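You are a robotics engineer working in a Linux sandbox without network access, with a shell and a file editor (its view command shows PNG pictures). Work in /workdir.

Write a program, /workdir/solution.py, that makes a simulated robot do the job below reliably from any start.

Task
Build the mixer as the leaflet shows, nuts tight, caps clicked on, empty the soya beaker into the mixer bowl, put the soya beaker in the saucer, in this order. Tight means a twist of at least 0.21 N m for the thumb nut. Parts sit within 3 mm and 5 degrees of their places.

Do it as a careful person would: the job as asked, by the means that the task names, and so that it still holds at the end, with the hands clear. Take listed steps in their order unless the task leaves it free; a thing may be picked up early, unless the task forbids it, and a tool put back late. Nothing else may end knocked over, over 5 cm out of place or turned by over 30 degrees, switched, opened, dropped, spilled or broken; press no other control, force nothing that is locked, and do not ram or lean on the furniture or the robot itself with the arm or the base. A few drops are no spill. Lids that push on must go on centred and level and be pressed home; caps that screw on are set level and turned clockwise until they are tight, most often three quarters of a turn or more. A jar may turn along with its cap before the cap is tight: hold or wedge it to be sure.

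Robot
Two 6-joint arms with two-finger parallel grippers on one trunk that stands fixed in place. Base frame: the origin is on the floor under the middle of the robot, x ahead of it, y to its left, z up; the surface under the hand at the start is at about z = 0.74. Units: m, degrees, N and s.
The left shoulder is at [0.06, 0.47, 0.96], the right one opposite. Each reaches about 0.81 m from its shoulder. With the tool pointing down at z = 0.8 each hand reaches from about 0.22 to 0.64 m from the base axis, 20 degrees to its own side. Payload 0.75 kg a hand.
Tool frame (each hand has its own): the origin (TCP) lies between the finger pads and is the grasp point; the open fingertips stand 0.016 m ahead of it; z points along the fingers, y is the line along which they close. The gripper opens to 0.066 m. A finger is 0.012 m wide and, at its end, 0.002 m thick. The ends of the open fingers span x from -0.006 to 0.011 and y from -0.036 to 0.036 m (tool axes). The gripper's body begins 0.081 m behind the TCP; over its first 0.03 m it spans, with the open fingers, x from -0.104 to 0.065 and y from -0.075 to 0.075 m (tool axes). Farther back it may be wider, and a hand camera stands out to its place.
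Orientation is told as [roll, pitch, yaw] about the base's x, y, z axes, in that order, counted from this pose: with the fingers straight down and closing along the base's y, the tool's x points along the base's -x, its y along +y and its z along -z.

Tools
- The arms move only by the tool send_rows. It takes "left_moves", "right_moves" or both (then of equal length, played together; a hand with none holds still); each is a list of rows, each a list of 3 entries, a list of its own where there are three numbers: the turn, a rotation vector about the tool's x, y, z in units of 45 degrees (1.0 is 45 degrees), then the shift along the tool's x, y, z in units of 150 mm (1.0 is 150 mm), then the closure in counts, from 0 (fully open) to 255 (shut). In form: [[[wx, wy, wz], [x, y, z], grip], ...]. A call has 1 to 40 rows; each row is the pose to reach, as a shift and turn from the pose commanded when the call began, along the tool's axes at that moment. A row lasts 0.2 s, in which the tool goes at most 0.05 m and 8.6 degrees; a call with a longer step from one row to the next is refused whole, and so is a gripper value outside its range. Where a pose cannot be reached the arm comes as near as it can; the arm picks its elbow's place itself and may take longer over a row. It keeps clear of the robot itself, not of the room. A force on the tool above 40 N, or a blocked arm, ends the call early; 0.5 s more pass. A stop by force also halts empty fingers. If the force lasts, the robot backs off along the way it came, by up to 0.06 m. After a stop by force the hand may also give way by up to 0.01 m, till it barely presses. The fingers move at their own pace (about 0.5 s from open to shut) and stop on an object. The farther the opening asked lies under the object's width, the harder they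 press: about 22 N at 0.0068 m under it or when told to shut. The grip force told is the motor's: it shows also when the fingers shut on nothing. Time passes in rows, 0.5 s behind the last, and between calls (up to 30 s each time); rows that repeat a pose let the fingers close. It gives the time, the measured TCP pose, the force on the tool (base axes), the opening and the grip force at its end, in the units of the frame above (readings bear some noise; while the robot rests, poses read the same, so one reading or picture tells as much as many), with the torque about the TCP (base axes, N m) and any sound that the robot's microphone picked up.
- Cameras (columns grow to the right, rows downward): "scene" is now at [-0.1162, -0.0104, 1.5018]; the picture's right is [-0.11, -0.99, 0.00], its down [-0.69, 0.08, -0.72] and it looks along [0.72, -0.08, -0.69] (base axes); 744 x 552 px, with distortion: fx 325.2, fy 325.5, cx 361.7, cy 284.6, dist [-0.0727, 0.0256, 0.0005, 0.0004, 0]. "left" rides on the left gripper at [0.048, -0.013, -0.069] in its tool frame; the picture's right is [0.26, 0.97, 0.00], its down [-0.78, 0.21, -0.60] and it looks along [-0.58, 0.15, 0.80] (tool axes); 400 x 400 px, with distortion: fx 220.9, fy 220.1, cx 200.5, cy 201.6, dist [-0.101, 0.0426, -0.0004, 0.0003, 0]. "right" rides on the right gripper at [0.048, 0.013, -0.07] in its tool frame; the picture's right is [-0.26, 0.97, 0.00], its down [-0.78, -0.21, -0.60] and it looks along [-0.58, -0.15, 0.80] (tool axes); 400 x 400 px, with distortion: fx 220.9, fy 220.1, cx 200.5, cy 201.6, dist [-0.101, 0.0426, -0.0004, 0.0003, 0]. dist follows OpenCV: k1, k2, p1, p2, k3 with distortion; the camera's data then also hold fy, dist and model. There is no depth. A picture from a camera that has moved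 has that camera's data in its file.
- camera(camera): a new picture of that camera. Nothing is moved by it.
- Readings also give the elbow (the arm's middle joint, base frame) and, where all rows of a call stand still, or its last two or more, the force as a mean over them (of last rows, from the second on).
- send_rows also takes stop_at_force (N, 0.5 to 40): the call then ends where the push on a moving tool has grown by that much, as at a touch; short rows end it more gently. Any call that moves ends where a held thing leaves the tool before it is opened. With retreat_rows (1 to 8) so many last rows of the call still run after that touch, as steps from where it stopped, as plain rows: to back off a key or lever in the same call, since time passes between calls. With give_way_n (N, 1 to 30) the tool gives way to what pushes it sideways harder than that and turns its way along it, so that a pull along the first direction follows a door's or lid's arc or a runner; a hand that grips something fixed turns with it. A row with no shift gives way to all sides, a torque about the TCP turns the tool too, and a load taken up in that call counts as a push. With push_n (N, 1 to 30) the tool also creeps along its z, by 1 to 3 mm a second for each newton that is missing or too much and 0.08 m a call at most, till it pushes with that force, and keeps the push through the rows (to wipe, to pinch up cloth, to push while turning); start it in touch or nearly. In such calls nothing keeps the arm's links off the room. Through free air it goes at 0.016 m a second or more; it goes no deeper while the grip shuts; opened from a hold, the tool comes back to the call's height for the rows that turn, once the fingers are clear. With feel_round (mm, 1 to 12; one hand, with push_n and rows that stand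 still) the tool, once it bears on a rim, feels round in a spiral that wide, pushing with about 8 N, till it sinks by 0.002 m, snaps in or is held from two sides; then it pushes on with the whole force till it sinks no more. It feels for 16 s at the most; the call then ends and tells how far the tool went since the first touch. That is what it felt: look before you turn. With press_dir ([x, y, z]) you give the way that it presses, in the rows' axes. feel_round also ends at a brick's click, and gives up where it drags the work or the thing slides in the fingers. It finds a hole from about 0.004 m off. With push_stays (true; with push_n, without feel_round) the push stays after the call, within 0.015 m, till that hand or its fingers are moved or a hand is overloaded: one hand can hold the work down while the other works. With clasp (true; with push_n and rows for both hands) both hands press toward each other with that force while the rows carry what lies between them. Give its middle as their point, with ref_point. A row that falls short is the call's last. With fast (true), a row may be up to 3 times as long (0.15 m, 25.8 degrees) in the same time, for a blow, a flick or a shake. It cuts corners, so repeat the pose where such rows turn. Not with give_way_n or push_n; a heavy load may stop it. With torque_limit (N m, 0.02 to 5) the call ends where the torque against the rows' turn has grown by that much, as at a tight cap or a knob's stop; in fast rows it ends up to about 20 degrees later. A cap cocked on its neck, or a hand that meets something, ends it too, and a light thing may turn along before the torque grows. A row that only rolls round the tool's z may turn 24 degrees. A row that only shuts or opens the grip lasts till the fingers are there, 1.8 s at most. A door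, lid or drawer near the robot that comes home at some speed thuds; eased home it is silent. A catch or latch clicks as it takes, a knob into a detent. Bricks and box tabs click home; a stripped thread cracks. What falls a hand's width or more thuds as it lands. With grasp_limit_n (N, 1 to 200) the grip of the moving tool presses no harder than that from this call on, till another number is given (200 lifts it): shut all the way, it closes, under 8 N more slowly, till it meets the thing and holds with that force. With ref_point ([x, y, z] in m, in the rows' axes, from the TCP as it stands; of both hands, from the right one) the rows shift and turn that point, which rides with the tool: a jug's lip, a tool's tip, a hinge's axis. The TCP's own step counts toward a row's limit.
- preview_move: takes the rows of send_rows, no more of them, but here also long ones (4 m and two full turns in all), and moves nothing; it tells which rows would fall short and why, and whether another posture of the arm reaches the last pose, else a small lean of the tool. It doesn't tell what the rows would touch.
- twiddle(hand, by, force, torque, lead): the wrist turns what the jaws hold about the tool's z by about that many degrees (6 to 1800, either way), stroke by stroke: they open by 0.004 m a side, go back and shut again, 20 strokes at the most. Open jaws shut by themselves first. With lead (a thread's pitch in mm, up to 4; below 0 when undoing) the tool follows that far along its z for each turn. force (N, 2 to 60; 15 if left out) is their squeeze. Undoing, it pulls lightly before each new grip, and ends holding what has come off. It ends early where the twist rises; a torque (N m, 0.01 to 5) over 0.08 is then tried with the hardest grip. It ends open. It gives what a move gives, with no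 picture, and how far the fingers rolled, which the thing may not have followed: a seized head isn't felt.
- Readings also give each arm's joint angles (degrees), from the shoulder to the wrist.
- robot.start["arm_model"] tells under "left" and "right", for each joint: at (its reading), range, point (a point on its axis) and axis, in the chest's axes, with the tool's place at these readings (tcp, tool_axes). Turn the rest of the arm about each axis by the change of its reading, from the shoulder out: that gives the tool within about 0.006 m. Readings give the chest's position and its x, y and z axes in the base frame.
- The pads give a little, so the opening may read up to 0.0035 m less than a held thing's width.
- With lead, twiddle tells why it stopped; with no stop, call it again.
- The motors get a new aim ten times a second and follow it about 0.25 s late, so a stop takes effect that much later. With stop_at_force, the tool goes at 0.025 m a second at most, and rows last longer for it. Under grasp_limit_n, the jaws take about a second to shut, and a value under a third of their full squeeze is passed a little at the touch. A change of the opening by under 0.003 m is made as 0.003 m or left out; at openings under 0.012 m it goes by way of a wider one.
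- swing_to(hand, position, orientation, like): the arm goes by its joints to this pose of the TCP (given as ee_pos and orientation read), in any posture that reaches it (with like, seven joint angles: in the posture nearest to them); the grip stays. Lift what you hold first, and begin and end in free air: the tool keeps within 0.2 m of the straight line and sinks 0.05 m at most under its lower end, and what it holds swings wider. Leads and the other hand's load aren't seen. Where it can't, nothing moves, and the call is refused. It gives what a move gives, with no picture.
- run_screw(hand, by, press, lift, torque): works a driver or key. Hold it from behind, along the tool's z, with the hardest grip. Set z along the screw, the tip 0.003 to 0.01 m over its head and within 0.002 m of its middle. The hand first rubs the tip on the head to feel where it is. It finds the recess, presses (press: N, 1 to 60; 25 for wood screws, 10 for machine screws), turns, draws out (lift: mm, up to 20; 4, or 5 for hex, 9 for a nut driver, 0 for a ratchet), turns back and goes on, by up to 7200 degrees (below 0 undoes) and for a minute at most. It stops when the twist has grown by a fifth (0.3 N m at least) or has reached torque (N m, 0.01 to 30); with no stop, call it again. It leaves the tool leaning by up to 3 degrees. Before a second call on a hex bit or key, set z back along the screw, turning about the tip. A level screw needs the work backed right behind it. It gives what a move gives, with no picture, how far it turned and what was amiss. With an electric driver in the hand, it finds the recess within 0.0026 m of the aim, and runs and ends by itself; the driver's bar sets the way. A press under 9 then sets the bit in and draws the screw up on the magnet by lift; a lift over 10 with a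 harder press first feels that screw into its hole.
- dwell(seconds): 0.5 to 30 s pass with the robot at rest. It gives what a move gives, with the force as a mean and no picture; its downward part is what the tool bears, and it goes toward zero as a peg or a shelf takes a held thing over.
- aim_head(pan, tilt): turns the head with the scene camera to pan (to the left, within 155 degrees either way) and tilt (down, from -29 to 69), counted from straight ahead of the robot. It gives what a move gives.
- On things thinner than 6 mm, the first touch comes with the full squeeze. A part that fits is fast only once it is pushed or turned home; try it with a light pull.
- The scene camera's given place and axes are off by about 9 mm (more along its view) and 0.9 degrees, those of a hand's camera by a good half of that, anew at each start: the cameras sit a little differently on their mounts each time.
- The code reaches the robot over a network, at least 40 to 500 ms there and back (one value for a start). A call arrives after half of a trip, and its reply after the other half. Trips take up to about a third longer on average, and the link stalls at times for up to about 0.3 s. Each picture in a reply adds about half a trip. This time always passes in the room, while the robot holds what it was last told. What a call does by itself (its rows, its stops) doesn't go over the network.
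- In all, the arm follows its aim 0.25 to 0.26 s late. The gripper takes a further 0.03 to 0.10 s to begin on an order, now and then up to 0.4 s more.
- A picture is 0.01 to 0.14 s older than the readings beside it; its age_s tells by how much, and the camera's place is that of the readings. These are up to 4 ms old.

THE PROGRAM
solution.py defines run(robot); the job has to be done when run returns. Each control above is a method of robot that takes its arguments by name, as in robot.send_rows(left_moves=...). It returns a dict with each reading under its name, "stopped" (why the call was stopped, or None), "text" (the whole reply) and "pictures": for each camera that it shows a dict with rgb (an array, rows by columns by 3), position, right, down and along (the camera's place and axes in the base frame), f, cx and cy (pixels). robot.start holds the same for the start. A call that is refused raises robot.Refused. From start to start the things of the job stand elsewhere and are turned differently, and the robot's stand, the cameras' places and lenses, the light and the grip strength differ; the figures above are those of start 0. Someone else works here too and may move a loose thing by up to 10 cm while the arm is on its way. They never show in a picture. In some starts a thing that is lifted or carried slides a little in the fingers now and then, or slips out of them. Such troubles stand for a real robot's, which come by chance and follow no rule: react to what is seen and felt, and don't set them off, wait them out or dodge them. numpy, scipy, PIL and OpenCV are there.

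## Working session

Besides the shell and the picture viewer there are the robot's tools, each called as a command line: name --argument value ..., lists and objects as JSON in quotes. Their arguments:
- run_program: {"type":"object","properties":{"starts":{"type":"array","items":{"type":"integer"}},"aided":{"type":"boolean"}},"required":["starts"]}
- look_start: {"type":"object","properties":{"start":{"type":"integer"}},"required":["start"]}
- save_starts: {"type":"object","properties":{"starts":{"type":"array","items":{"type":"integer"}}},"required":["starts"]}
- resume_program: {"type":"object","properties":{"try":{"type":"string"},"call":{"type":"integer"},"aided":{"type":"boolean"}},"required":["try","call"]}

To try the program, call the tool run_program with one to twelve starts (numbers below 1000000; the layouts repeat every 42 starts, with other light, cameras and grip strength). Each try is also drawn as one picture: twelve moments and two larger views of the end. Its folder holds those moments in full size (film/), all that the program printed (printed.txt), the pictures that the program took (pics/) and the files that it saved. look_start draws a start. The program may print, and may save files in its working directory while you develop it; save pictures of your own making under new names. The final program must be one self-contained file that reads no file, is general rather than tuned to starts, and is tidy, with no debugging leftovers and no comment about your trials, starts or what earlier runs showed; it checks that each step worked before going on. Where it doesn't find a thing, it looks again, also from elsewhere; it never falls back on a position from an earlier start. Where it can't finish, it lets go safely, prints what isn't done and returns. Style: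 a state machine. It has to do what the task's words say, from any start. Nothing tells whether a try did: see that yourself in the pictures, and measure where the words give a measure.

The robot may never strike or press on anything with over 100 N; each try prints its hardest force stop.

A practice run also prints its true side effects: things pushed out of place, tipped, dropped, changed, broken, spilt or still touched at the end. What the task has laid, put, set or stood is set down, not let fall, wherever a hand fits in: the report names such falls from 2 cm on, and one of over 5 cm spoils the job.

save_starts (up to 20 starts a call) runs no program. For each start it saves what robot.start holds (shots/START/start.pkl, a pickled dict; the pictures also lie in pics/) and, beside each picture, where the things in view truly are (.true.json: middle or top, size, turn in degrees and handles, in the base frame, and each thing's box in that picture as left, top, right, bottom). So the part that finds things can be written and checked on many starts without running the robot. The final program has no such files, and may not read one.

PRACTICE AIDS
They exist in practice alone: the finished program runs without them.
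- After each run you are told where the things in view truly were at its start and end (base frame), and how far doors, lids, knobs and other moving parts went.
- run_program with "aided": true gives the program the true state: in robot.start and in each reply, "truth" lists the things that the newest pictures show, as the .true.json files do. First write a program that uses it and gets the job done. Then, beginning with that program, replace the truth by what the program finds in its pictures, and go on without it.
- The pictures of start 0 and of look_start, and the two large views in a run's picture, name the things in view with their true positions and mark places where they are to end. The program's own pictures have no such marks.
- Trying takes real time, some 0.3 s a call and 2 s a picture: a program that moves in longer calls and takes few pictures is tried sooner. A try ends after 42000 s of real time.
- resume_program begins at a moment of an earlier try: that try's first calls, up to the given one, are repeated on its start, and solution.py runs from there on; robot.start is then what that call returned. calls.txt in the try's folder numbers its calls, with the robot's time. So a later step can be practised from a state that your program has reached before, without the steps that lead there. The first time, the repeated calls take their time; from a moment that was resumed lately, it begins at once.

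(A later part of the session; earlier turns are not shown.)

```bash
cd /workdir && cat src/f_arm.py
```

```text
# ---------------------------------------------------------------------------
# The arms: kinematics, and moves that allow for the joints' play
# ---------------------------------------------------------------------------

class Setback(Exception):
    """A step did not work as meant; the state machine decides how to go on."""


def orientation_matrix(roll_pitch_yaw):
    return Rotation.from_euler("xyz", roll_pitch_yaw, degrees=True).as_matrix() @ TOOL_DOWN


def raised(T, height):
    return T + np.outer([0, 0, height, 0], [0, 0, 0, 1])


def within(miss, allowed):
    return norm(miss[:2]) < allowed[0] and (np.abs(miss) < allowed).all()


class Arm:
    UPPER, CRANKED, FOREARM, HAND = 0.30585, 11.227 * DEG, 0.3, 0.1998
    LOWEST = np.radians([-120, -95, 14, -150, 18, -168])
    HIGHEST = np.radians([120, 66, 165, 150, 120, 168])
    EASY = np.radians([[-90, -60, 50, -60, 45, -110], [90, 50, 140, 60, 110, 110], [30, 20, 20, 60, 20, 50]])
    OFFSETS = np.radians([1.0, 0.4, 0.5, 2.6, 2.0, 2.6])
    WANDER = np.radians([0.04, 0.04, 0.06, 0.08, 0.08, 0.08])
    SCATTER = np.radians([0.09, 0.13, 0.18, 0.13, 0.16, 0.13])
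    LEARNABLE = np.radians([[0.8, 1.8, 3.0, 2.0, 2.0, 1.5], [0.1, 0.5, 0.3, 0.12, 0.15, 0.12]]).T
    OPENING = 0.066

    def __init__(self, robot, estimator, side):
        self.robot, self.estimator, self.side = robot, estimator, side
        self.sign = 1 if side == "right" else -1
        self.shoulder = np.array([0.06, -0.47 * self.sign, 0.96])
        self.errors = np.zeros(15)
        self.index = estimator.enrol(self, np.diag(np.r_[self.OFFSETS, self.WANDER, 0.005, 0.005, 0.001] ** 2))
        self.q = None
        self.read(robot.start)
        self.command = self.q.copy()
        self.learnt, self.doubt = np.zeros((6, 2)), np.tile(np.diag([25.0, 0.5]), (6, 1, 1))
        self.grip, self.held = 0, None

    # Kinematics. Joint vectors are readings; poses are true ones, as far as the filter knows.

    def chain(self, q):
        """The nominal tool pose, and each joint's axis and a point on it."""
        turret = rot_z(q[0])
        elbow = self.shoulder + (turret @ rot_y(q[1] + self.CRANKED))[:, 2] * self.UPPER
        forearm = turret @ rot_y(q[1] + q[2])
        wrist = elbow + forearm[:, 2] * self.FOREARM
        rolled = forearm @ rot_z(q[3])
        R = rolled @ rot_y(q[4]) @ rot_z(q[5])
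        axes = np.array([UP, turret[:, 1], turret[:, 1], forearm[:, 2], rolled[:, 1], R[:, 2]])
        points = np.array([self.shoulder, self.shoulder, elbow, wrist, wrist, wrist])
        return pose(R, wrist + R[:, 2] * self.HAND), axes, points

    def inverse(self, T):
        """The nominal joint angles for a tool pose, or for an array of them."""
        w = T[..., :3, 3] - T[..., :3, 2] * self.HAND - self.shoulder
        a, b, d = self.UPPER, self.FOREARM, np.linalg.norm(w, axis=-1)
        lift = np.arccos(np.clip((a * a + d * d - b * b) / (2 * a * d), -1, 1))
        bend = np.arccos(np.clip((d * d - a * a - b * b) / (2 * a * b), -1, 1))
        q1, q2 = np.arctan2(w[..., 1], w[..., 0]), np.arccos(w[..., 2] / d) - lift - self.CRANKED
        q3 = bend + self.CRANKED
        c1, s1, c, s = (f(angle)[..., None] for angle in (q1, q2 + q3) for f in (np.cos, np.sin))
        outward, y = c1 * T[..., 0, :3] + s1 * T[..., 1, :3], c1 * T[..., 1, :3] - s1 * T[..., 0, :3]
        x, z = c * outward - s * T[..., 2, :3], s * outward + c * T[..., 2, :3]
        return np.stack([q1, q2, q3, np.arctan2(y[..., 2], x[..., 2]), np.arccos(np.clip(z[..., 2], -1, 1)),
                         np.arctan2(z[..., 1], -z[..., 0])], -1)

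    def shift(self, step):
        self.errors += step

    def tool_at(self, q):
        T = self.chain(q + self.errors[:6] + self.errors[6:12])[0]
        T[:3, 3] += self.errors[12:]
        return T

    @property
    def pose(self):
        return self.tool_at(self.q)

    def locate(self):
        _, axes, points = self.chain(self.q + self.errors[:6])
        twists = np.vstack([cross(points + self.errors[12:], axes).T, axes.T])
        J = self.estimator.locate()[1]
        J[:, self.index] = np.hstack([twists, twists, np.eye(6, 3)])
        return self.pose, J

    def readings_for(self, T):
        return self.inverse(T - pose(np.eye(3), self.errors[12:]) + np.eye(4)) - self.errors[:6] - self.errors[6:12]

    def solve(self, T, margin=0.0):
        """The readings at which the tool truly is at T, or None if it can't get there."""
        q = self.readings_for(T)
        return q if (q > self.LOWEST + margin).all() and (q < self.HIGHEST - margin).all() else None

    def strain(self, T):
        """How awkward tool poses are for the arm; infinite where they are out of reach."""
        q = self.readings_for(T)
        beyond = np.maximum(0, np.maximum(self.EASY[0] - q, q - self.EASY[1])) / self.EASY[2]
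        reached = ((q > self.LOWEST + 4 * DEG) & (q < self.HIGHEST - 4 * DEG)).all(-1)
        return np.where(reached, (beyond ** 2).sum(-1), np.inf)

    # Readings

    def note(self, T):
        """Takes in a read tool pose; the part of the arm's error that wanders fades with travel."""
        q = self.inverse(T)
        if self.q is not None:
            keep = np.exp(-norm(q - self.q) / (40 * DEG) - 0.01)
            wander = slice(self.index.start + 6, self.index.start + 12)
            self.errors[6:12] *= keep
            self.estimator.replace(wander, keep * np.eye(len(self.estimator.P))[wander])
            self.estimator.P[wander, wander] += (1 - keep ** 2) * np.diag(self.WANDER ** 2)
        self.q = q

    def read(self, reply):
        side = self.side
        self.read_pose = pose(orientation_matrix(reply[side + "_orientation"]), reply[side + "_ee_pos"])
        self.gap, self.force = reply[side + "_finger_gap"], np.array(reply[side + "_ft_force"])
        self.note(self.read_pose)
        return reply

    # Moves

    def play(self, q):
        """The middle and half the width of the band, counted from the command, in which the readings rest."""
        T, axes, points = self.chain(q)
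        moment = 9 * (points[3] + T[:3, 2] * 0.085 - points)
        moment[1:3] += 7.75 * (points[2] - points[1:3]) + 4 * (points[3] - points[1:3])
        load = (cross(moment, -UP) * axes).sum(1)
        sag = [0, 0.25, 0.4, 0, 0, 0] + load * [0, 0.14, 0, 0.45, 0.3, 0]
        half = [0.14, 0.5, 0.42, 0.15, 0.18, 0.15] + load * [0, 0.08, 0, 0, 0, 0]
        return sag * DEG + self.learnt[:, 0], half * DEG + self.learnt[:, 1]

    def learn_play(self, miss, sense, travel):
        """A small Kalman filter for each joint. The band's middle changes with the posture."""
        keep = np.exp(-travel / 0.25 - 0.002)
        self.doubt[:, 0, 0] += (1 - keep ** 2) * (25 - self.doubt[:, 0, 0])
        self.doubt[:, [0, 1], [1, 0]] *= keep
        dragged = (sense == 0) & (np.abs(miss) > 0.15 * DEG)
        sense = np.where(dragged, np.sign(miss), sense)
        h = np.column_stack([np.abs(sense), -sense])
        Ph = np.einsum("jab,jb->ja", self.doubt, h)
        gain = Ph / (1 + (h * Ph).sum(1, keepdims=True))
        self.doubt -= gain[:, :, None] * Ph[:, None]
        self.learnt = np.clip(self.learnt + gain * miss[:, None], -self.LEARNABLE, self.LEARNABLE)

    def commands_along(self, path):
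        """Commands that make the readings follow path, where that ends, and which way each joint went last."""
        commands, last, sense = [], self.q, np.zeros(6)
        for q in path:
            moving = np.abs(q - last) > 0.02 * DEG
            sense = np.where(moving, np.sign(q - last), sense)
            sag, half = self.play(q)
            if not commands:
                commands.append(last - sag + sense * half)
            last = np.where(moving, q, last)
            commands.append(last - sag + sense * half)
        return commands, last, sense

    def rows_for(self, commands):
        """Splits the commands into steps that a row may take."""
        steps, last = [], self.command
        for q in commands:
            count, load = 0, 1.0
            while load >= 1:
                count = int(max(count, 1) * load - 1e-9) + 1
                part = [last + (q - last) * k / count for k in range(count + 1)]
                tools = [self.chain(p)[0] for p in part]
                gaps = [pose_gap(a, b) for a, b in zip(tools, tools[1:])]
                load = max(max(norm(gap[:3]) / 0.048, norm(gap[3:]) / (8.3 * DEG)) for gap in gaps)
            steps += part[1:]
            last = q
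        return steps

    def send(self, commands, **options):
        """Plays joint commands; returns the last reply."""
        steps = self.rows_for(commands)
        while True:
            batch, steps = steps[:40], steps[40:]
            back = inv(self.chain(self.command)[0])
            rows = [[list(rot_log(D[:3, :3]) / (45 * DEG)), list(D[:3, 3] / 0.15), self.grip]
                    for D in (back @ self.chain(q)[0] for q in batch)]
            reply = self.read(self.robot.send_rows(**{self.side + "_moves": rows}, **options))
            self.command = batch[-1]
            self.stopped = reply["stopped"] or next((key for key in reply if "out of reach" in key), None)
            if self.stopped:
                self.command = self.q.copy()
            if self.stopped or not steps:
                return reply

    def follow(self, path, rest=3, contact=False, **options):
        """Moves along a path of readings and ends with the motors at ease. Free moves teach it the play."""
        travel = 0.4 * norm((path[-1] - self.q)[:5])
        if travel > 0.1:
            self.learnt[:, 0] *= 0.3
        commands, end, sense = self.commands_along(path)
        reply = self.send(commands + commands[-1:] * rest + [end - self.play(end)[0]], **options)
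        self.learn_play(*((0 * end, 0 * sense) if self.stopped or contact else (self.q - end, sense)), travel)
        return reply

    def relax(self):
        return self.send([self.q - self.play(self.q)[0]])

    def straight(self, goal, step=0.02, start=None):
        """Readings along the straight way to goal, or None."""
        start = self.pose if start is None else start
        gap = pose_gap(goal, start)
        count = int(max(norm(gap[:3]), norm(gap[3:]) * 0.2) / step) + 1
        path = [self.solve(nudged(start, gap * (k + 1) / count), -2 * DEG) for k in range(count)]
        if any(q is None for q in path):
            return None
        return path if np.abs(np.diff([self.readings_for(start)] + path, axis=0)).max() < 30 * DEG else None

    def move(self, goal, step=0.02, **options):
        path = self.straight(goal, step)
        if path is None:
            raise Setback("a straight move is out of reach")
        return self.follow(path, **options)

    def levers(self, point):
        """How a point of the tool shifts, and how the tool turns, with each joint."""
        T, axes, points = self.chain(self.q + self.errors[:6])
        return np.vstack([cross(axes, apply(T, point) - points).T, axes.T])

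    def miss(self, goal, point):
        return np.r_[apply(goal, point) - apply(self.pose, point), pose_gap(goal, self.pose)[3:]]

    def trim(self, miss, levers, allowed):
        """The change of readings that best makes up for a miss. Each joint that moves adds scatter."""
        miss, J = miss / allowed, levers / allowed[:, None]
        best = miss @ miss, np.zeros(6)
        for choice in range(1, 64):
            free, dq = [j for j in range(6) if choice >> j & 1], np.zeros(6)
            dq[free] = np.linalg.lstsq(J[:, free], miss, rcond=1e-3)[0]
            cost = norm(J @ dq - miss) ** 2 + 0.5 * norm((J * self.SCATTER)[:, free]) ** 2
            if cost < best[0]:
                best = cost, dq
        return best[1]

    def settle(self, goal, point=(0, 0, 0), across=MM, along=2 * MM, lean=DEG, tries=5, hover=0.0):
        """Brings a point of the tool to its place in goal, or to where a dip by hover will take it there."""
        allowed = np.array([across, across, along, lean, lean, lean])
        for _ in range(tries):
            miss, levers = self.miss(goal, point), self.levers(point)
            if hover:
                shear = np.eye(6)
                shear[:2, 2] = -levers[:2, 1] / levers[2, 1]
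                miss, levers = shear @ miss + np.eye(6)[2] * hover, shear @ levers
            dq = self.trim(miss, levers, allowed)
            if within(miss, allowed) or not dq.any():
                break
            self.follow([self.q + dq])
            if self.stopped:
                break

    def dip(self, point, depth):
        """Lowers a point of the tool by the shoulder alone, which bears lightly on whatever stops it."""
        step = -np.eye(6)[1] * depth / self.levers(point)[2, 1]
        self.follow([self.q + step / 2, self.q + step], 4, depth > 0)

    def set_grip(self, gap, rows=1, **options):
        self.grip = int(np.clip(round(255 * (1 - gap / self.OPENING)), 0, 255))
        return self.send([self.command] * rows, **options)

    def swing(self, T):
        """A long move through free air that also puts the command at a known place."""
        angles = Rotation.from_matrix(T[:3, :3] @ TOOL_DOWN).as_euler("xyz", degrees=True)
        self.read(self.robot.swing_to(hand=self.side, position=list(T[:3, 3]), orientation=list(angles)))
        self.command = self.inverse(T)
```

```bash
cd /workdir && cat src/e_estimator.py src/g_sight.py src/h_world.py src/i_hand.py
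```

```text
# ---------------------------------------------------------------------------
# One Kalman filter over the arms' errors, the cameras' mounts and the things' poses
# ---------------------------------------------------------------------------

def variances(shift_mm, turn_deg):
    return np.diag(np.r_[np.broadcast_to(shift_mm, 3) * MM, np.broadcast_to(turn_deg, 3) * DEG] ** 2)


class Estimator:
    """Also stands for the base frame, the root of all frames."""

    def __init__(self):
        self.P = np.zeros((0, 0))
        self.members = []
        self.pose = np.eye(4)

    def enrol(self, member, covariance):
        index = slice(len(self.P), len(self.P) + len(covariance))
        self.P = np.pad(self.P, (0, len(covariance)))
        self.P[index, index] = covariance
        self.members.append(member)
        return index

    def locate(self):
        return np.eye(4), np.zeros((6, len(self.P)))

    def spread(self, A):
        return A @ self.P @ A.T

    def correct(self, A, information, pull):
        PA = self.P @ A.T
        gain = PA @ np.linalg.inv(np.eye(len(A)) + information @ A @ PA)
        self.P -= gain @ information @ PA.T
        self.P = (self.P + self.P.T) / 2
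        step = gain @ pull
        for member in self.members:
            member.shift(step[member.index])

    def replace(self, index, A):
        """Redefines the states at index as A times the present states."""
        F = np.eye(len(self.P))
        F[index] = A
        self.P = F @ self.P @ F.T


class Frame:
    """An estimated pose that rides on a parent: the base, a hand or another thing."""

    def __init__(self, estimator, parent, local, covariance):
        self.estimator, self.parent, self.local = estimator, parent, local
        self.index = estimator.enrol(self, covariance)

    def shift(self, step):
        self.local = nudged(self.local, step)

    def locate(self):
        """The pose in the base frame, and its twist for each state of the filter."""
        outer, J = self.parent.locate()
        T = outer @ self.local
        J[:, self.index] += twist_map(outer[:3, :3], T[:3, 3])
        return T, J

    @property
    def pose(self):
        return self.parent.pose @ self.local

    def attach(self, parent):
        self.local, A = relative(self, parent)
        self.estimator.replace(self.index, A)
        self.parent = parent

    def loosen(self, covariance):
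        self.estimator.P[self.index, self.index] += covariance

    def reset(self, parent, local, covariance):
        self.parent, self.local = parent, local
        self.estimator.replace(self.index, 0)
        self.loosen(covariance)


def relative(frame, viewer):
    """The pose of frame in viewer's frame, and its nudge for each state of the filter."""
    (T, J), (outer, Jo) = frame.locate(), viewer.locate()
    return inv(outer) @ T, np.linalg.solve(twist_map(outer[:3, :3], T[:3, 3]), J - Jo)


# ---------------------------------------------------------------------------
# Cameras, and what their pictures tell the filter
# ---------------------------------------------------------------------------

def in_work_area(points):
    x, y = points[..., 0], points[..., 1]
    return (x > 0.2) & (x < 0.86) & (y > -0.74) & (y < 0.5)


class Camera(Frame):
    def __init__(self, robot, estimator, name, arm=None):
        self.robot, self.name, self.arm = robot, name, arm
        given = Picture(robot.camera(camera=name)["pictures"][name]).given_pose
        self.given_mount = inv(arm.read_pose) @ given if arm else given
        lateral, axial, turn = (3.5, 7.0, 0.4) if arm else (6.0, 11.0, 0.6)
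        axes = np.kron(np.eye(2), self.given_mount[:3, :3])
        covariance = axes @ variances([lateral, lateral, axial], turn) @ axes.T
        super().__init__(estimator, arm or estimator, self.given_mount, covariance)
        self.table_colours = []

    def pose_for(self, picture):
        return self.arm.tool_at(picture.q) @ self.local if self.arm else self.local

    def on_plane(self, picture, pixels, height):
        """Where the pixels' rays meet a level plane; far outside the room if they don't."""
        T = self.pose_for(picture)
        rays = picture.rays(pixels) @ T[:3, :3].T
        return T[:3, 3] + rays * ((height - T[2, 3]) / np.minimum(rays[:, 2:], -1e-6))

    def shoot(self):
        picture = Picture(self.robot.camera(camera=self.name)["pictures"][self.name])
        picture.camera = self
        if self.arm:
            self.arm.note(picture.given_pose @ inv(self.given_mount))
            picture.q = self.arm.q
            self.cover_fingers(picture)
        self.balance(picture)
        return picture

    def cover_fingers(self, picture):
        v, u = np.mgrid[0.5:picture.height:2, 0.5:picture.width:2]
        far = apply(self.local, picture.rays(np.column_stack([u.ravel(), v.ravel()])))
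        mask = finger_shape(self.arm.gap).hides(self.local[:3, 3], far, 0.0).reshape(u.shape)
        mask = cv2.resize(mask.astype(np.uint8), (picture.width, picture.height), interpolation=cv2.INTER_NEAREST)
        picture.covered = cv2.dilate(mask, cv2.getStructuringElement(cv2.MORPH_ELLIPSE, (7, 7)))

    def balance(self, picture):
        """Takes the table's colour as the commonest one in the work area, checked against earlier pictures."""
        pixels = np.mgrid[4:picture.width:4, 4:picture.height:4].reshape(2, -1).T
        pixels = pixels[in_work_area(self.on_plane(picture, pixels, TABLE_Z)) & picture.shows(pixels)]
        logs = np.log(picture.rgb[pixels[:, 1], pixels[:, 0]] + 2)
        logs = logs[logs.mean(1) > np.log(35)]
        guess = np.median(self.table_colours or logs, axis=0)
        for _ in range(3):
            alike = logs[(np.abs(np.diff(logs - guess, axis=1)).max(1) < 0.09)]
            if len(alike) < 300:
                break
            guess = np.median(alike, axis=0)
        else:
            self.table_colours.append(guess)
        picture.balance(np.exp((guess + np.median(self.table_colours or [guess], axis=0)) / 2))

    def calibrate(self, picture):
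        """Fixes the camera's mount by where the fingers show."""
        covered, picture.covered = picture.covered, np.zeros_like(picture.covered)
        T, A = relative(self.arm, self)
        fit = Fit(picture, finger_shape(self.arm.gap), T, self.estimator.spread(A) + variances(0.3, 0.05))
        picture.covered, picture.cache = covered, {}
        if fit.support > 0.7:
            self.estimator.correct(A, fit.information, fit.pull + fit.information @ pose_gap(fit.pose, T))
            self.cover_fingers(picture)
        return fit.support > 0.7


class Thing(Frame):
    """A thing of the job. It lies about (its parent is the base), is held, or sits in the mixer."""

    def __init__(self, world, name):
        super().__init__(world.estimator, world.estimator, np.eye(4), np.zeros((6, 6)))
        self.world, self.name, self.known, self.missed = world, name, False, 0

    @property
    def kind(self):
        return KINDS[self.name]

    @property
    def shape(self):
        return self.kind.shape

    @property
    def loose(self):
        return self.parent is self.estimator

    @property
    def held(self):
        return isinstance(self.parent, Arm)

    @property
    def middle(self):
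        return apply(self.pose, self.shape.centre)

    def slack(self):
        """How it may have shifted unnoticed, in its parent's axes."""
        if self.loose:
            return variances([1.5, 1.5, 0.1], [0.05, 0.05, 1.0])
        return variances([1.0, 0.3, 1.0], [0.7, 1.5, 0.7]) if self.held else variances([0.5, 0.5, 1.0], [0.3, 0.3, 1.0])


def blockers_for(thing, things, viewpoint):
    """The other things that may stand in the way of seeing thing, in the camera's frame."""
    back = inv(viewpoint)
    target = apply(back, thing.middle)
    blockers = []
    for other in things:
        if other is not thing and other.known:
            T = back @ other.pose
            centre = apply(T, other.shape.centre)
            along = np.clip(centre @ target / (target @ target), 0, 1)
            if norm(centre - along * target) < other.shape.radius + thing.shape.radius:
                blockers.append((other.shape, T, 0.8 * MM))
    return blockers


def observe(picture, thing, things):
    """Fits a thing in a fresh picture and tells the filter. Returns True, False, or None if out of view."""
    camera, estimator = picture.camera, thing.estimator
    T, A = relative(thing, camera)
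    slack = A[:, thing.index] @ thing.slack() @ A[:, thing.index].T
    fit = Fit(picture, thing.shape, T, estimator.spread(A) + slack, blockers_for(thing, things, camera.pose))
    if fit.length < 25:
        return None
    if fit.support < 0.45 or fit.surprise > 5:
        thing.missed += 1
        return False
    H = fit.information
    pull = fit.pull + H @ pose_gap(fit.pose, T)
    thing.loosen(thing.slack() * 0.002)
    if pull @ np.linalg.pinv(H + H @ estimator.spread(A) @ H, rcond=1e-10) @ pull > 30:
        thing.loosen(thing.slack() * 4)
    estimator.correct(A, H, pull)
    thing.missed = 0
    return True


# ---------------------------------------------------------------------------
# The table and what stands on it
# ---------------------------------------------------------------------------

class Obstacles:
    FAR = 0.03

    def __init__(self, things):
        self.clouds = [(thing.middle, thing.shape.radius, apply(thing.pose, thing.shape.cloud)) for thing in things]

    def clearance(self, shape, T):
        """How near a shape at T comes to the table or to any of the things."""
        centre, back = apply(T, shape.centre), inv(T)
        least = min(self.FAR, apply(T, shape.corners)[:, 2].min() - TABLE_Z)
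        for middle, radius, cloud in self.clouds:
            if norm(middle - centre) < radius + shape.radius + least:
                least = shape.distance(apply(back, cloud), least)
        return least


class World:
    def __init__(self):
        self.estimator = Estimator()
        self.things = [Thing(self, name) for name in [*KINDS, "sleeve", "nut"]]

    def all(self, name):
        return [thing for thing in self.things if thing.name == name]

    def __getitem__(self, name):
        return self.all(name)[0]

    def obstacles(self, *but):
        return Obstacles([thing for thing in self.things if thing.known and not thing.held and thing not in but])

    def floor_at(self, point):
        """The height on which a thing would rest there."""
        for name in ("board", "stand"):
            base = self[name]
            if base.known and (np.abs(apply(inv(base.pose), point)[:2]) < base.shape.corners.max(0)[:2]).all():
                return TABLE_Z + {"board": 8, "stand": PLATE_TOP}[name] * MM
        return TABLE_Z


def resting_pose(shape, R, xy, floor):
    """The pose in which a shape, turned by R, rests on the floor with its middle over xy."""
    return pose(R, np.r_[xy - (R @ shape.centre)[:2], floor - (shape.corners @ R[2]).min()])
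# ---------------------------------------------------------------------------
# The hands: looking, travelling, taking hold and letting go
# ---------------------------------------------------------------------------

PAD_X = 1.5 * MM


def backed(T, distance):
    return T @ pose(p=(0, 0, -distance))


def grasps(kind, T):
    """The ways to pinch a thing that lies at T: the tool's pose in its frame, the pinch and the lean."""
    upright = T[:3, :3]
    if not kind.period and abs(T[2, 2]) < 0.99:
        upright = upright @ rot_z(heading(T[2, :2]))
    for pinch in kind.pinches:
        y = upright @ pinch.closing
        if abs(y[2] - pinch.closing[2]) < 0.12:
            down = unit(y * y[2] - UP)
            for lean in pinch.leans:
                z = down * np.cos(lean * DEG) + cross(y, down) * np.sin(lean * DEG)
                R = np.column_stack([cross(y, z), y, z])
                yield inv(T) @ pose(R, T[:3, 3] + upright @ pinch.point - R @ [PAD_X, 0, pinch.depth]), pinch, lean


class Hand(Arm):
    def __init__(self, robot, world, side):
        super().__init__(robot, world.estimator, side)
        self.world = world
        self.home = pose(TOOL_DOWN, [0.33, -0.42 * self.sign, 1.08])

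    def wake(self):
        """Moves out of the scene camera's view, and finds out how the hand's camera is mounted."""
        self.swing(self.home)
        self.read(self.robot.dwell(seconds=1))
        self.camera = Camera(self.robot, self.estimator, self.side, self)
        for gap in (0.066, 0.03, 0.066):
            self.set_grip(gap, 2)
            self.camera.calibrate(self.camera.shoot())

    # Looking

    def look(self, *wanted, others=3):
        """Takes a picture and fits the wanted things in it, and the largest others. True if all wanted showed."""
        picture = self.camera.shoot()
        back, sizes = inv(self.camera.pose), {}
        for thing in self.world.things:
            if thing.known and thing not in wanted and not thing.held:
                points = apply(back @ thing.pose, thing.shape.edges[::12, :3])
                shown = (points[:, 2] > 0.03) & picture.shows(picture.project(points))
                sizes[thing] = shown.mean() * np.sqrt(thing.shape.radius) / norm(apply(back, thing.middle)) ** 2
        largest = [thing for thing in sorted(sizes, key=sizes.get, reverse=True)[:others] if sizes[thing] > 0.3]
        seen = {thing: observe(picture, thing, self.world.things) for thing in [*largest, *wanted]}
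        self.picture = picture
        return all(seen[thing] for thing in wanted)

    def view_cost(self, T):
        """Grows as the camera sees the fingertips more from the side than from above."""
        sight = T[..., 2, :3] @ unit([-0.048, 0, 0.08])
        return (np.maximum(0, np.arccos(np.clip(-sight, -1, 1)) - 35 * DEG) / (25 * DEG)) ** 2

    # Travelling

    def clearance(self, obstacles, T, gap=None, load=True):
        least = obstacles.clearance(hand_shape(round((self.gap if gap is None else gap) / MM)), T)
        if self.held and load:
            least = min(least, obstacles.clearance(self.held.shape, T @ self.held.local))
        return least

    def keeps_clear(self, obstacles, path, margin):
        return all(self.clearance(obstacles, self.tool_at(q)) > margin for q in path)

    def way_up(self, obstacles, T, height):
        """Readings from T up to a height with room to spare; drawn in toward the shoulder if need be."""
        start = self.readings_for(T)
        margin = min(5 * MM, self.clearance(obstacles, T) - MM)
        inward = unit((self.shoulder - T[:3, 3]) * [1, 1, 0])
        for pull in (0, 0.02, 0.05, 0.09, 0.15):
            top = pose(T[:3, :3], T[:3, 3] + UP * max(0, height - T[2, 3]) + inward * pull)
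            path = self.straight(top, start=T)
            if path and self.clearance(obstacles, top) > 0.022 and self.keeps_clear(obstacles, path, margin):
                return [start] + path
        return None

    def way_across(self, a, b):
        """By the joints; straight when the hand carries a vessel that has to stay level."""
        if self.held and self.held.name in ("bowl", "beaker"):
            return self.straight(self.tool_at(b), start=self.tool_at(a))
        count = int(np.abs((b - a) * [0.6, 0.6, 0.5, 0.25, 0.25, 0.15]).max() / 0.02) + 1
        return [a + (b - a) * (k + 1) / count for k in range(count)]

    def route(self, goal, start=None):
        """Legs of readings that lead clear of everything to goal, or None."""
        start = self.pose if start is None else start
        obstacles = self.world.obstacles()
        gap = pose_gap(goal, start)
        if norm(gap[:3]) + 0.15 * norm(gap[3:]) < 0.09:
            path = self.straight(goal, 0.012, start)
            margin = min(8 * MM, self.clearance(obstacles, start) - MM, self.clearance(obstacles, goal) - MM)
            if path and self.keeps_clear(obstacles, path, margin):
                return [path]
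        for height in np.arange(min(start[2, 3], goal[2, 3]), 1.16, 0.025):
            up = self.way_up(obstacles, start, height)
            down = up and self.way_up(obstacles, goal, height)
            across = down and self.way_across(up[-1], down[-1])
            if across and self.keeps_clear(obstacles, across, 0.02):
                return [up[1:], across, down[-2::-1]]
        return None

    def travel(self, goal):
        legs = self.route(goal) if self.solve(goal) is not None else None
        if legs is None:
            raise Setback("no clear way for the %s hand" % self.side)
        stride = 1 if self.held and self.held.name == "beaker" else 2
        self.follow([q for leg in legs for q in leg[stride - 1:-1:stride] + leg[-1:] * 2])
        self.check()

    def check(self):
        """Raises a setback if the last move was cut short or the load is gone."""
        if self.held and self.gap < self.held_gap - max(3 * MM, 0.2 * self.held_gap):
            thing, self.held = self.held, None
            thing.attach(self.estimator)
            thing.known = False
            raise Setback("the %s slipped out of the fingers" % thing.name)
        if self.stopped:
            raise Setback("the %s arm was stopped: %s" % (self.side, self.stopped))

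    # Taking hold and letting go

    def access(self, thing, T, pinch):
        """The opening, the way back and the least clearance with which the tool can come in to T, or None."""
        around, everything = self.world.obstacles(thing), self.world.obstacles()
        for extra in (20 * MM, 13 * MM, 8 * MM):
            opening = min(self.OPENING, pinch.width + extra)
            least = self.clearance(around, T, opening, False)
            if least < 0.8 * MM:
                continue
            for distance in (0.02, 0.04, 0.06, 0.08, 0.1):
                above = backed(T, distance)
                if self.solve(above) is None or self.clearance(around, above, opening, False) < 3 * MM:
                    break
                if distance > 0.03 and self.clearance(everything, above, opening, False) > min(12 * MM, extra / 2):
                    return opening, distance, least
        return None

    def take(self, thing, grasp, pinch):
        """Closes the fingers on the thing, and tells the filter where that leaves it in the hand."""
        self.set_grip(0, 2)
        if abs(self.gap - pinch.width) > 4.5 * MM:
            raise Setback("the fingers did not close on the %s as meant" % thing.name)
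        local = inv(self.pose) @ thing.pose
        R = inv(grasp)[:3, :3]
        if not thing.kind.period and not pinch.closing[2]:
            R = rot_between(R[:, 2], local[:3, 2] * [1, 0, 1]) @ R
        point = apply(grasp, [PAD_X, 0, pinch.depth])
        held = pose(R, apply(local, point) * [1, 0, 1] - R @ point)
        A = np.eye(6)
        A[:3, 3:] = skew(R @ point)
        thing.reset(self, held, A @ variances([1.5, 0.5, 1.5], [1.5, 2.5, 1.5]) @ A.T)
        self.held, self.held_gap = thing, self.gap

    def release(self, opening):
        thing, self.held = self.held, None
        if thing:
            thing.attach(self.estimator)
        self.set_grip(opening, 2)
```

```bash
cd /workdir && cat src/j_carry.py src/k_seat.py dev/aid.py dev/x6.py dev/y.py dev/ck.py dev/build.py dev/lib.py
```

```text
# ---------------------------------------------------------------------------
# Carrying: choosing a grasp that suits both ends of the way, picking up, setting down
# ---------------------------------------------------------------------------

Plan = namedtuple("Plan", "cost hand grasp pinch opening back target")
LIFT = 0.035


def plan_carry(hands, thing, start, targets, rise, leans=None, finesse=1.0):
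    """The best way to take the thing from start to one of the targets, coming down from rise above it."""
    world, targets, options = thing.world, np.array(targets), []
    ways = [way for way in grasps(thing.kind, start) if leans is None or way[2] in leans]
    if not ways:
        return None
    G = np.array([way[0] for way in ways])
    at_start, at_end = start @ G, targets[None] @ G[:, None]
    for hand in hands:
        cost = (0.5 * hand.strain(at_start) + 0.1 * hand.strain(raised(at_start, LIFT)) +
                0.3 * hand.view_cost(at_start) + [(way[2] / 45) ** 2 * 0.3 for way in ways])[:, None]
        cost = cost + finesse * (0.5 * hand.strain(at_end) + 0.5 * hand.strain(raised(at_end, rise)) +
                                 hand.view_cost(at_end) + 2 * (1 + at_end[..., 2, 2]))
        cost += 0.05 * np.abs(hand.readings_for(at_end)[..., 5] - hand.readings_for(at_start)[:, None, 5])
        options += [(cost[i, j], hand, i, j) for i, j in zip(*np.nonzero(np.isfinite(cost)))]
    options.sort(key=lambda option: option[0])
    around, entries, exits, best = world.obstacles(thing), {}, {}, None
    for cost, hand, i, j in options:
        if best and cost > best.cost or len(exits) > 600:
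            break
        grasp, pinch, _ = ways[i]
        if (hand, i) not in entries:
            entries[hand, i] = hand.access(thing, at_start[i], pinch)
        if entries[hand, i]:
            key = hand, pinch.width, np.round(at_end[i, j], 2).tobytes()
            if key not in exits:
                shape = hand_shape(round(min(pinch.width + 8 * MM, hand.OPENING) / MM))
                poses = [raised(at_end[i, j], h) for h in (0, rise / 2, rise)] + [backed(at_end[i, j], 0.025)]
                exits[key] = min(around.clearance(shape, T) for T in poses)
            opening, back, least = entries[hand, i]
            cost += 0.3 * (soft(least, 6 * MM, 0) + soft(exits[key], 6 * MM, 0) + soft(opening - pinch.width, 0.02, 0))
            if exits[key] > 0.3 * MM and (not best or cost < best.cost):
                best = Plan(cost, hand, grasp, pinch, opening, back, targets[j])
    return best


def pick_up(thing, plan):
    hand, planned = plan.hand, thing.pose

    def goal(back):
        return backed(thing.pose @ plan.grasp, back)

    def confirm():
        if not hand.look(thing, others=2) and not hand.look(thing, others=0):
            thing.known = False
            raise Setback("the %s is not where it was seen" % thing.name)
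        if norm(thing.pose[:3, 3] - planned[:3, 3]) > 12 * MM:
            raise Setback("the %s lies elsewhere than planned for" % thing.name)

    hand.set_grip(plan.opening)
    hand.travel(goal(plan.back))
    confirm()
    hand.settle(goal(plan.back), across=2.5 * MM, along=8 * MM, lean=3 * DEG, tries=2)
    hand.move(goal(0.018))
    hand.check()
    confirm()
    hand.settle(goal(0.018), across=1.2 * MM, along=5 * MM, lean=1.5 * DEG, tries=3)
    hand.move(goal(0), 0.01)
    hand.settle(goal(0), across=1.2 * MM, along=1.0 * MM, lean=1.5 * DEG, tries=3)
    hand.check()
    hand.take(thing, plan.grasp, plan.pinch)
    hand.move(raised(hand.pose, LIFT), 0.012)
    hand.check()
    hand.look(thing, others=1)
# ---------------------------------------------------------------------------
# Fitting a held part onto a pin or into a hole
# ---------------------------------------------------------------------------

# Where a part belongs: its pose on a parent, the height over that pose at which it first has to
# find its way in, and the height from which it comes down.
Seat = namedtuple("Seat", "parent local entry rise")

HOVER = 4 * MM
SEARCH = [np.zeros(3)] * 2 + [rot_z(a * DEG)[:, 0] * r * MM for r, turns in
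                              ((1.2, (0, 180, 60, 240, 120, 300)), (0, (0,)), (2.3, range(30, 1100, 135)))
                              for a in turns]


class Fitting:
    """Brings the part in a hand down to its seat."""

    def __init__(self, hand, seat, plan):
        self.hand, self.seat, self.thing = hand, seat, hand.held
        self.local = inv(seat.parent.pose) @ plan.target
        self.tool_axes = (plan.target @ plan.grasp)[:3, :3]
        self.offset = np.zeros(3)

    @property
    def foot(self):
        return self.thing.local[:3, 3]

    @property
    def height(self):
        return (self.thing.pose - self.seat.parent.pose @ self.local)[2, 3]

    def goal(self, height):
        """The tool's pose that holds the part upright at a height over its seat."""
        seated = self.seat.parent.pose @ self.local
        R = seated[:3, :3] if self.thing.kind.period else self.tool_axes @ self.thing.local[:3, :3]
        return pose(rot_between(R[:, 2], UP) @ R, seated[:3, 3] + self.offset + UP * height) @ inv(self.thing.local)

    def look(self):
        return self.hand.look(self.seat.parent, self.thing, others=2)

    def approach(self):
        hand, seat = self.hand, self.seat
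        hand.travel(self.goal(seat.rise + 0.02))
        self.look()
        hand.move(self.goal(seat.rise + 0.006))
        hand.check()
        self.look()
        if seat.rise > seat.entry + MM:
            hand.settle(self.goal(seat.rise + HOVER), self.foot, across=1.2 * MM, tries=3)
            hand.move(self.goal(seat.entry + HOVER), 0.008, contact=True)
            hand.check()
            self.look()

    def find_way_in(self, entry, depth=7 * MM):
        """Pecks at the entry, on and then around where it is seen, until the part sinks in."""
        hand = self.hand
        for count, self.offset in enumerate(SEARCH):
            hand.settle(self.goal(entry), self.foot, across=0.7 * MM, along=2 * MM, tries=4, hover=HOVER)
            hand.dip(self.foot, self.height - entry + depth)
            hand.check()
            self.pecked(entry)
            if self.height < entry - 0.5 * depth:
                self.offset = self.offset / 2
                return True
            hand.dip(self.foot, -HOVER)
            if count % 2 == 0:
                self.look()
        return False

    def pecked(self, entry):
        pass

    def bottom_out(self):
        """Goes down the rest of the way. True if the part gets there."""
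        hand = self.hand
        if self.height > 6 * MM:
            hand.move(self.goal(3 * MM), 0.008, contact=True)
        for push in (5 * MM, 10 * MM, 16 * MM):
            hand.dip(self.foot, max(self.height, 0) + push)
            hand.check()
            if self.height < 2 * MM:
                break
        hand.relax()
        return self.height < 3 * MM
import pickle,os,io,time,sys
np.set_printoptions(precision=2,suppress=True,linewidth=170)
NAMES={'mixer stand':'stand','mixer bowl':'bowl','mixer paddle':'paddle','mixer bridge':'bridge','long sleeve':'sleeve','shaft bush':'bush','mixer crank':'crank','thumb nut':'nut','shaft cap':'shaft cap','crank cap':'crank cap','soya beaker':'beaker','saucer':'saucer','peg board':'board'}
class Spy:
    """counts calls, logs pictures"""
    def __init__(self,robot): self.r=robot; self.start=robot.start; self.Refused=robot.Refused; self.n=0; self.t=0; self.last=None
    def __getattr__(self,name):
        f=getattr(self.r,name)
        def g(**k):
            self.n+=1; r=f(**k); self.t=r.get('t',self.t)
            if name!='camera': self.last=r
            if r.get('stopped'): print('   !! stopped',r['stopped'])
            return r
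        return g
def save(spy,name,obj):
    class P(pickle.Pickler):
        def persistent_id(s,o):
            if o is spy: return 'robot'
            if isinstance(o,Picture): return 'pic'
            if isinstance(o,type) and globals().get(o.__name__) is o and o.__module__==Spy.__module__: return 'c:'+o.__name__
    with open(f'ck_{name}.pkl','wb') as f: P(f).dump((spy.n,obj))
    print(f'## checkpoint {name} call {spy.n} t {spy.t:.0f}')
def load(spy,path):
    class U(pickle.Unpickler):
        def persistent_load(s,i): return spy if i=='robot' else None if i=='pic' else globals()[i[2:]]
    spy.n,obj=U(open(path,'rb')).load(); return obj
def truth(spy): return [t for t in spy.camera(camera='scene')['truth'] if 'centre' in t and t['name'] in NAMES]
def true_pose(t,cap_turn=-np.pi/2):
    k=KINDS[NAMES[t['name']]]; R=rot_z(t['yaw']*DEG)
    if t['tilt']>60: R=rot_z(t['yaw']*DEG+cap_turn)@rot_y(t['tilt']*DEG)
    return resting_pose(k.shape,R,np.array(t['centre'][:2]),t['foot_top_z'][0])
def aided_init(spy,W):
    for t in truth(spy):
        th=[x for x in W.all(NAMES[t['name']]) if not x.known][0]
        th.reset(W.estimator,true_pose(t),variances([1.5,1.5,.2],[.05,.05,1])); th.known=True
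def report(spy,*names):
    TR=truth(spy); S=true_pose([t for t in TR if t['name']=='mixer stand'][0])
    for t in TR:
        if NAMES[t['name']] in names: print('   TRUE',t['name'],apply(inv(S),t['centre'])[:2]*1e3,'z',(np.array(t['foot_top_z'])-.74)*1e3,'tilt',t['tilt'],'yaw',round(wrap(t['yaw']-heading(S[:,0])/DEG,360)))
def show(hand,name,*things):
    pic=hand.picture; z=2
    im=np.clip(pic.level*np.array([200,180,150])*0.9,0,255).astype(np.uint8)[:,:,::-1]; im=cv2.resize(np.ascontiguousarray(im),None,fx=z,fy=z,interpolation=cv2.INTER_CUBIC)
    cam=pic.camera.pose_for(pic)
    for t in things or [t for t in hand.world.things if t.known]:
        c=Contour(pic,t.shape,inv(cam)@t.pose,blockers_for(t,hand.world.things,cam))
        for u,v in np.round((c.pixels+.5)*z-.5).astype(int): im[v:v+2,u:u+2]=(255,0,255)
    cv2.imwrite(name+'.png',im)
def inhand(th): 
    T=th.local; sd=np.sqrt(np.diag(th.estimator.P[th.index,th.index])); return f'in hand p {T[:3,3]*1e3} axis {T[:3,2]*57.3} sd {sd[:3]*1e3} {sd[3:]/DEG}'
# ---- log of fits
FITLOG=[]; PICLOG={}
_Picture_init=Picture.__init__
def _pinit(self,data):
    _Picture_init(self,data); self.key=int(data['rgb'].astype(np.int64).sum())
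Picture.__init__=_pinit
_Fit_init=Fit.__init__
SHAPE_NAMES={id(k.shape):n for n,k in KINDS.items()}
def _finit(self,picture,shape,prior,spread,blockers=()):
    _Fit_init(self,picture,shape,prior,spread,blockers)
    if id(shape) not in SHAPE_NAMES: return
    if picture.key not in PICLOG: PICLOG[picture.key]=dict(n=len(PICLOG),tc=picture.rgb[9,9]/np.maximum(picture.level[9,9],1e-9),cv=np.packbits(picture.covered),cam=picture.camera.pose_for(picture),side=picture.camera.name)
    FITLOG.append(dict(key=picture.key,name=SHAPE_NAMES[id(shape)],prior=prior,spread=spread,bl=[(SHAPE_NAMES[id(s)],T,m) for s,T,m in blockers if id(s) in SHAPE_NAMES],pose=self.pose,sup=self.support,lik=self.likeness,len=self.length,sur=self.surprise))
    Fit.last=self
Fit.__init__=_finit
def dump_log(): pickle.dump((FITLOG,PICLOG),open('fits.pkl','wb'))
def guarded(f):
    def run(robot):
        try: f(robot)
        except Exception:
            import traceback; print(''.join(traceback.format_exc().splitlines(True)[-7:]))
        finally: dump_log()
    return run
SERVO=[]
_follow=Arm.follow
def follow(self,path,rest=3,contact=False,**o):
    e=dict(side=self.side,q0=self.q.copy(),path=np.array(path),held=self.held and self.held.name,contact=contact,opt=o,learnt=self.learnt.copy())
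    r=_follow(self,path,rest,contact,**o)
    e.update(q1=self.q.copy(),c1=self.command.copy(),stopped=self.stopped,t=r['t'],f=self.force,tq=r[self.side+'_ft_torque']); SERVO.append(e); return r
Arm.follow=follow
def dump_log(): pickle.dump((FITLOG,PICLOG),open('fits.pkl','wb')); pickle.dump(SERVO,open('servo.pkl','wb'))
def refind(spy,W):
    TR=truth(spy)
    for th in W.things:
        if not th.known and th.name!='leaflet':
            c=[t for t in TR if NAMES[t['name']]==th.name]
            c.sort(key=lambda t:-min([norm(o.middle-t['centre']) for o in W.all(th.name) if o.known]+[9]))
            if c: th.reset(W.estimator,true_pose(c[0]),variances([1.5,1.5,.2],[.05,.05,1])); th.known=True; print('refound',th.name)
def rel(th,parent,local):
    T,A=relative(th,parent); return f'rel {(T[:3,3]-local[:3,3])*1e3} lean {T[:2,2]/DEG} yaw {heading(T[:,0])/DEG:.1f}'
def pecked(self,entry):
    S=self.seat.parent.pose@self.local; print(f'   peck off {self.offset[:2]*1e3} at {(self.thing.pose-S)[:2,3]*1e3} sank {(entry-self.height)*1e3:.1f} F {self.hand.force}')
Fitting.pecked=pecked
at=lambda x,z:pose(p=[x*MM,0,z*MM])
def seat_once(spy,W,hands,th,seat,tag,stop=False,**kw):
    parent=seat.parent
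    plan=plan_carry(hands,th,th.pose,th.kind.alike(parent.pose@seat.local),seat.rise+.02,**kw)
    h=plan.hand; print(tag,'plan',h.side,round(plan.cost,2),'q1',np.round(h.solve(plan.target@plan.grasp)/DEG),'lean',round(angle_between(plan.grasp[:3,2],-UP)/DEG))
    pick_up(th,plan); print(' gap',h.gap,inhand(th)[:62]); show(h,tag+'_0')
    F=Fitting(h,seat,plan); F.approach(); print(' over',rel(th,parent,F.local),inhand(th)[:62]); show(h,tag+'_1')
    if stop: return F
    return finish(spy,F,tag,plan.pinch.width)
def finish(spy,F,tag,width):
    h,th,parent=F.hand,F.thing,F.seat.parent
    if not F.find_way_in(F.seat.entry): raise RuntimeError('not in')
    print(' bottom',F.bottom_out(),rel(th,parent,F.local),h.force); print(' look',F.look(),rel(th,parent,F.local),inhand(th)[:62]); show(h,tag+'_2')
    h.release(min(.066,width+.012)); th.attach(parent); th.loosen(variances(1,1))
    h.move(backed(h.pose,.035)); print(' look',h.look(th,parent),rel(th,parent,F.local)); show(h,tag+'_3'); report(spy,th.name)
    return F
def seat_try(spy,W,hands,th,seat,*a,**k):
    for _ in range(3):
        try: return seat_once(spy,W,hands,th,seat,*a,**k)
        except Setback as e:
            print('SETBACK',e); h=hands[0]
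            if h.held: raise
            h.set_grip(.04); h.move(backed(h.pose,.04)); h.travel(h.home); refind(spy,W)
def begin(robot):
    spy=Spy(robot); W=World(); L,R=Hand(spy,W,'left'),Hand(spy,W,'right')
    for h in(L,R): h.wake()
    aided_init(spy,W)
    for h in(L,R):
        for p,a in(([.4,-.3*h.sign,1.0],0.5),([.4,-.18*h.sign,.98],1.2)):
            h.travel(pose(rot_z(a*h.sign)@TOOL_DOWN,p)); h.look(others=6)
        h.travel(h.home)
    save(spy,'init',(W,L,R)); return spy,W,L,R
@guarded
def run(robot):
    spy,W,L,R=begin(robot); S=W['stand']
    seat_try(spy,W,[L],W['bowl'],Seat(S,at(0,14),.006,.006),'bowl'); L.travel(L.home); save(spy,'bowl',(W,L,R))
    seat_try(spy,W,[R],W['paddle'],Seat(W['bowl'],at(0,6),.014,.014),'paddle'); save(spy,'paddle',(W,L,R))
    for k,(th,x) in enumerate(zip(W.all('sleeve'),(-125,125))):
        seat_try(spy,W,[R],th,Seat(S,at(x,14),.123,.123),f'sleeve{k}'); save(spy,f'sleeve{k}',(W,L,R))
    seat_try(spy,W,[R],W['bridge'],Seat(S,at(0,109),.028,.044),'bridge'); save(spy,'bridge',(W,L,R))
exec(open('/workdir/dev/lib.py').read())
exec(open('/workdir/dev/aid.py').read())
class FakeRobot:
    start=pickle.load(open('/workdir/shots/1/start.pkl','rb')); Refused=Exception
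def ck(run,name): return load(Spy(FakeRobot),f'/workdir/runs/{run}/ck_{name}.pkl')
at=lambda x,z:pose(p=[x*MM,0,z*MM])
import sys,glob
parts=[open(f).read().rstrip('\n')+'\n\n\n' for f in sorted(glob.glob('/workdir/src/*.py'))]
parts+=[open(f).read().rstrip('\n')+'\n\n\n' for f in sys.argv[1:]]
open('/workdir/solution.py','w').write(''.join(parts).rstrip('\n')+'\n')
import glob,pickle,time,sys,os,json
os.environ.setdefault('OMP_NUM_THREADS','1'); os.environ.setdefault('OPENBLAS_NUM_THREADS','1')
for _f in sorted(glob.glob('/workdir/src/*.py')):
    exec(compile(open(_f).read(),_f,'exec'))
sys.path.insert(0,'/workdir')
from mont import mont
from plot import panel,grid
np.set_printoptions(precision=3,suppress=True,linewidth=190)
def canvas(pic,z=2):
    im=np.clip(pic.level*np.array([200,180,150])*0.9,0,255).astype(np.uint8)[:,:,::-1]
    return cv2.resize(np.ascontiguousarray(im),None,fx=z,fy=z,interpolation=cv2.INTER_CUBIC)
def dots(im,px,col,z=2):
    for u,v in px:
        u=int(round((u+.5)*z-.5));v=int(round((v+.5)*z-.5))
        if 0<=u<im.shape[1]-1 and 0<=v<im.shape[0]-1: im[v:v+(2 if z>1.9 else 1),u:u+(2 if z>1.9 else 1)]=col
from scipy.spatial import cKDTree
def tool_read(r,side):
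    return pose(Rotation.from_euler('xyz',r[side+'_orientation'],degrees=True).as_matrix()@TOOL_DOWN,r[side+'_ee_pos'])
def shape_jac(fit,shapes,h):
    """normal displacement (px) of the fit's samples per unit parameter"""
    c=fit.seen; T=fit.pose; back=inv(T); eye=back[:3,3]
    base=fit.shape.outline(eye); idx=cKDTree(base[:,:3]).query(apply(back,c.points))[1]
    key=lambda r: np.c_[r[:,:3],r[:,3:9]*2e-3*np.array([0,0,0,1,1,1])]
    B=base[idx]; p0=fit.picture.project(apply(T,B[:,:3])); cols=[]
    for s in shapes:
        R=s.outline(eye); d,j=cKDTree(key(R)).query(key(B))
        dp=R[j,:3]-B[:,:3]; dp-=B[:,3:6]*(dp*B[:,3:6]).sum(1,keepdims=True)
        cols.append(np.where(d<2.5e-3,((fit.picture.project(apply(T,B[:,:3]+dp))-p0)*c.normal).sum(1)/h,0))
    return np.array(cols).T
def resid(fit):
    """residual of samples at the final pose, weights"""
    c=fit.contour(fit.pose); place,trust,gate,inner=fit.profiles(c); vote=trust*gate/(1+(place/1.5)**2)**2
    b=vote.argmax(1); r=np.arange(c.count); fit.seen=c
    return place[r,b],vote[r,b]
def table_colour(pic):
    px=pic.rgb.reshape(-1,3)[::7]+1; a=np.log(px[:,0]/px[:,1]); b=np.log(px[:,1]/px[:,2])
    return np.median(px[(px.mean(1)>60)&(a>-.1)&(a<.4)&(b>0.0)&(b<.6)],0)
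```

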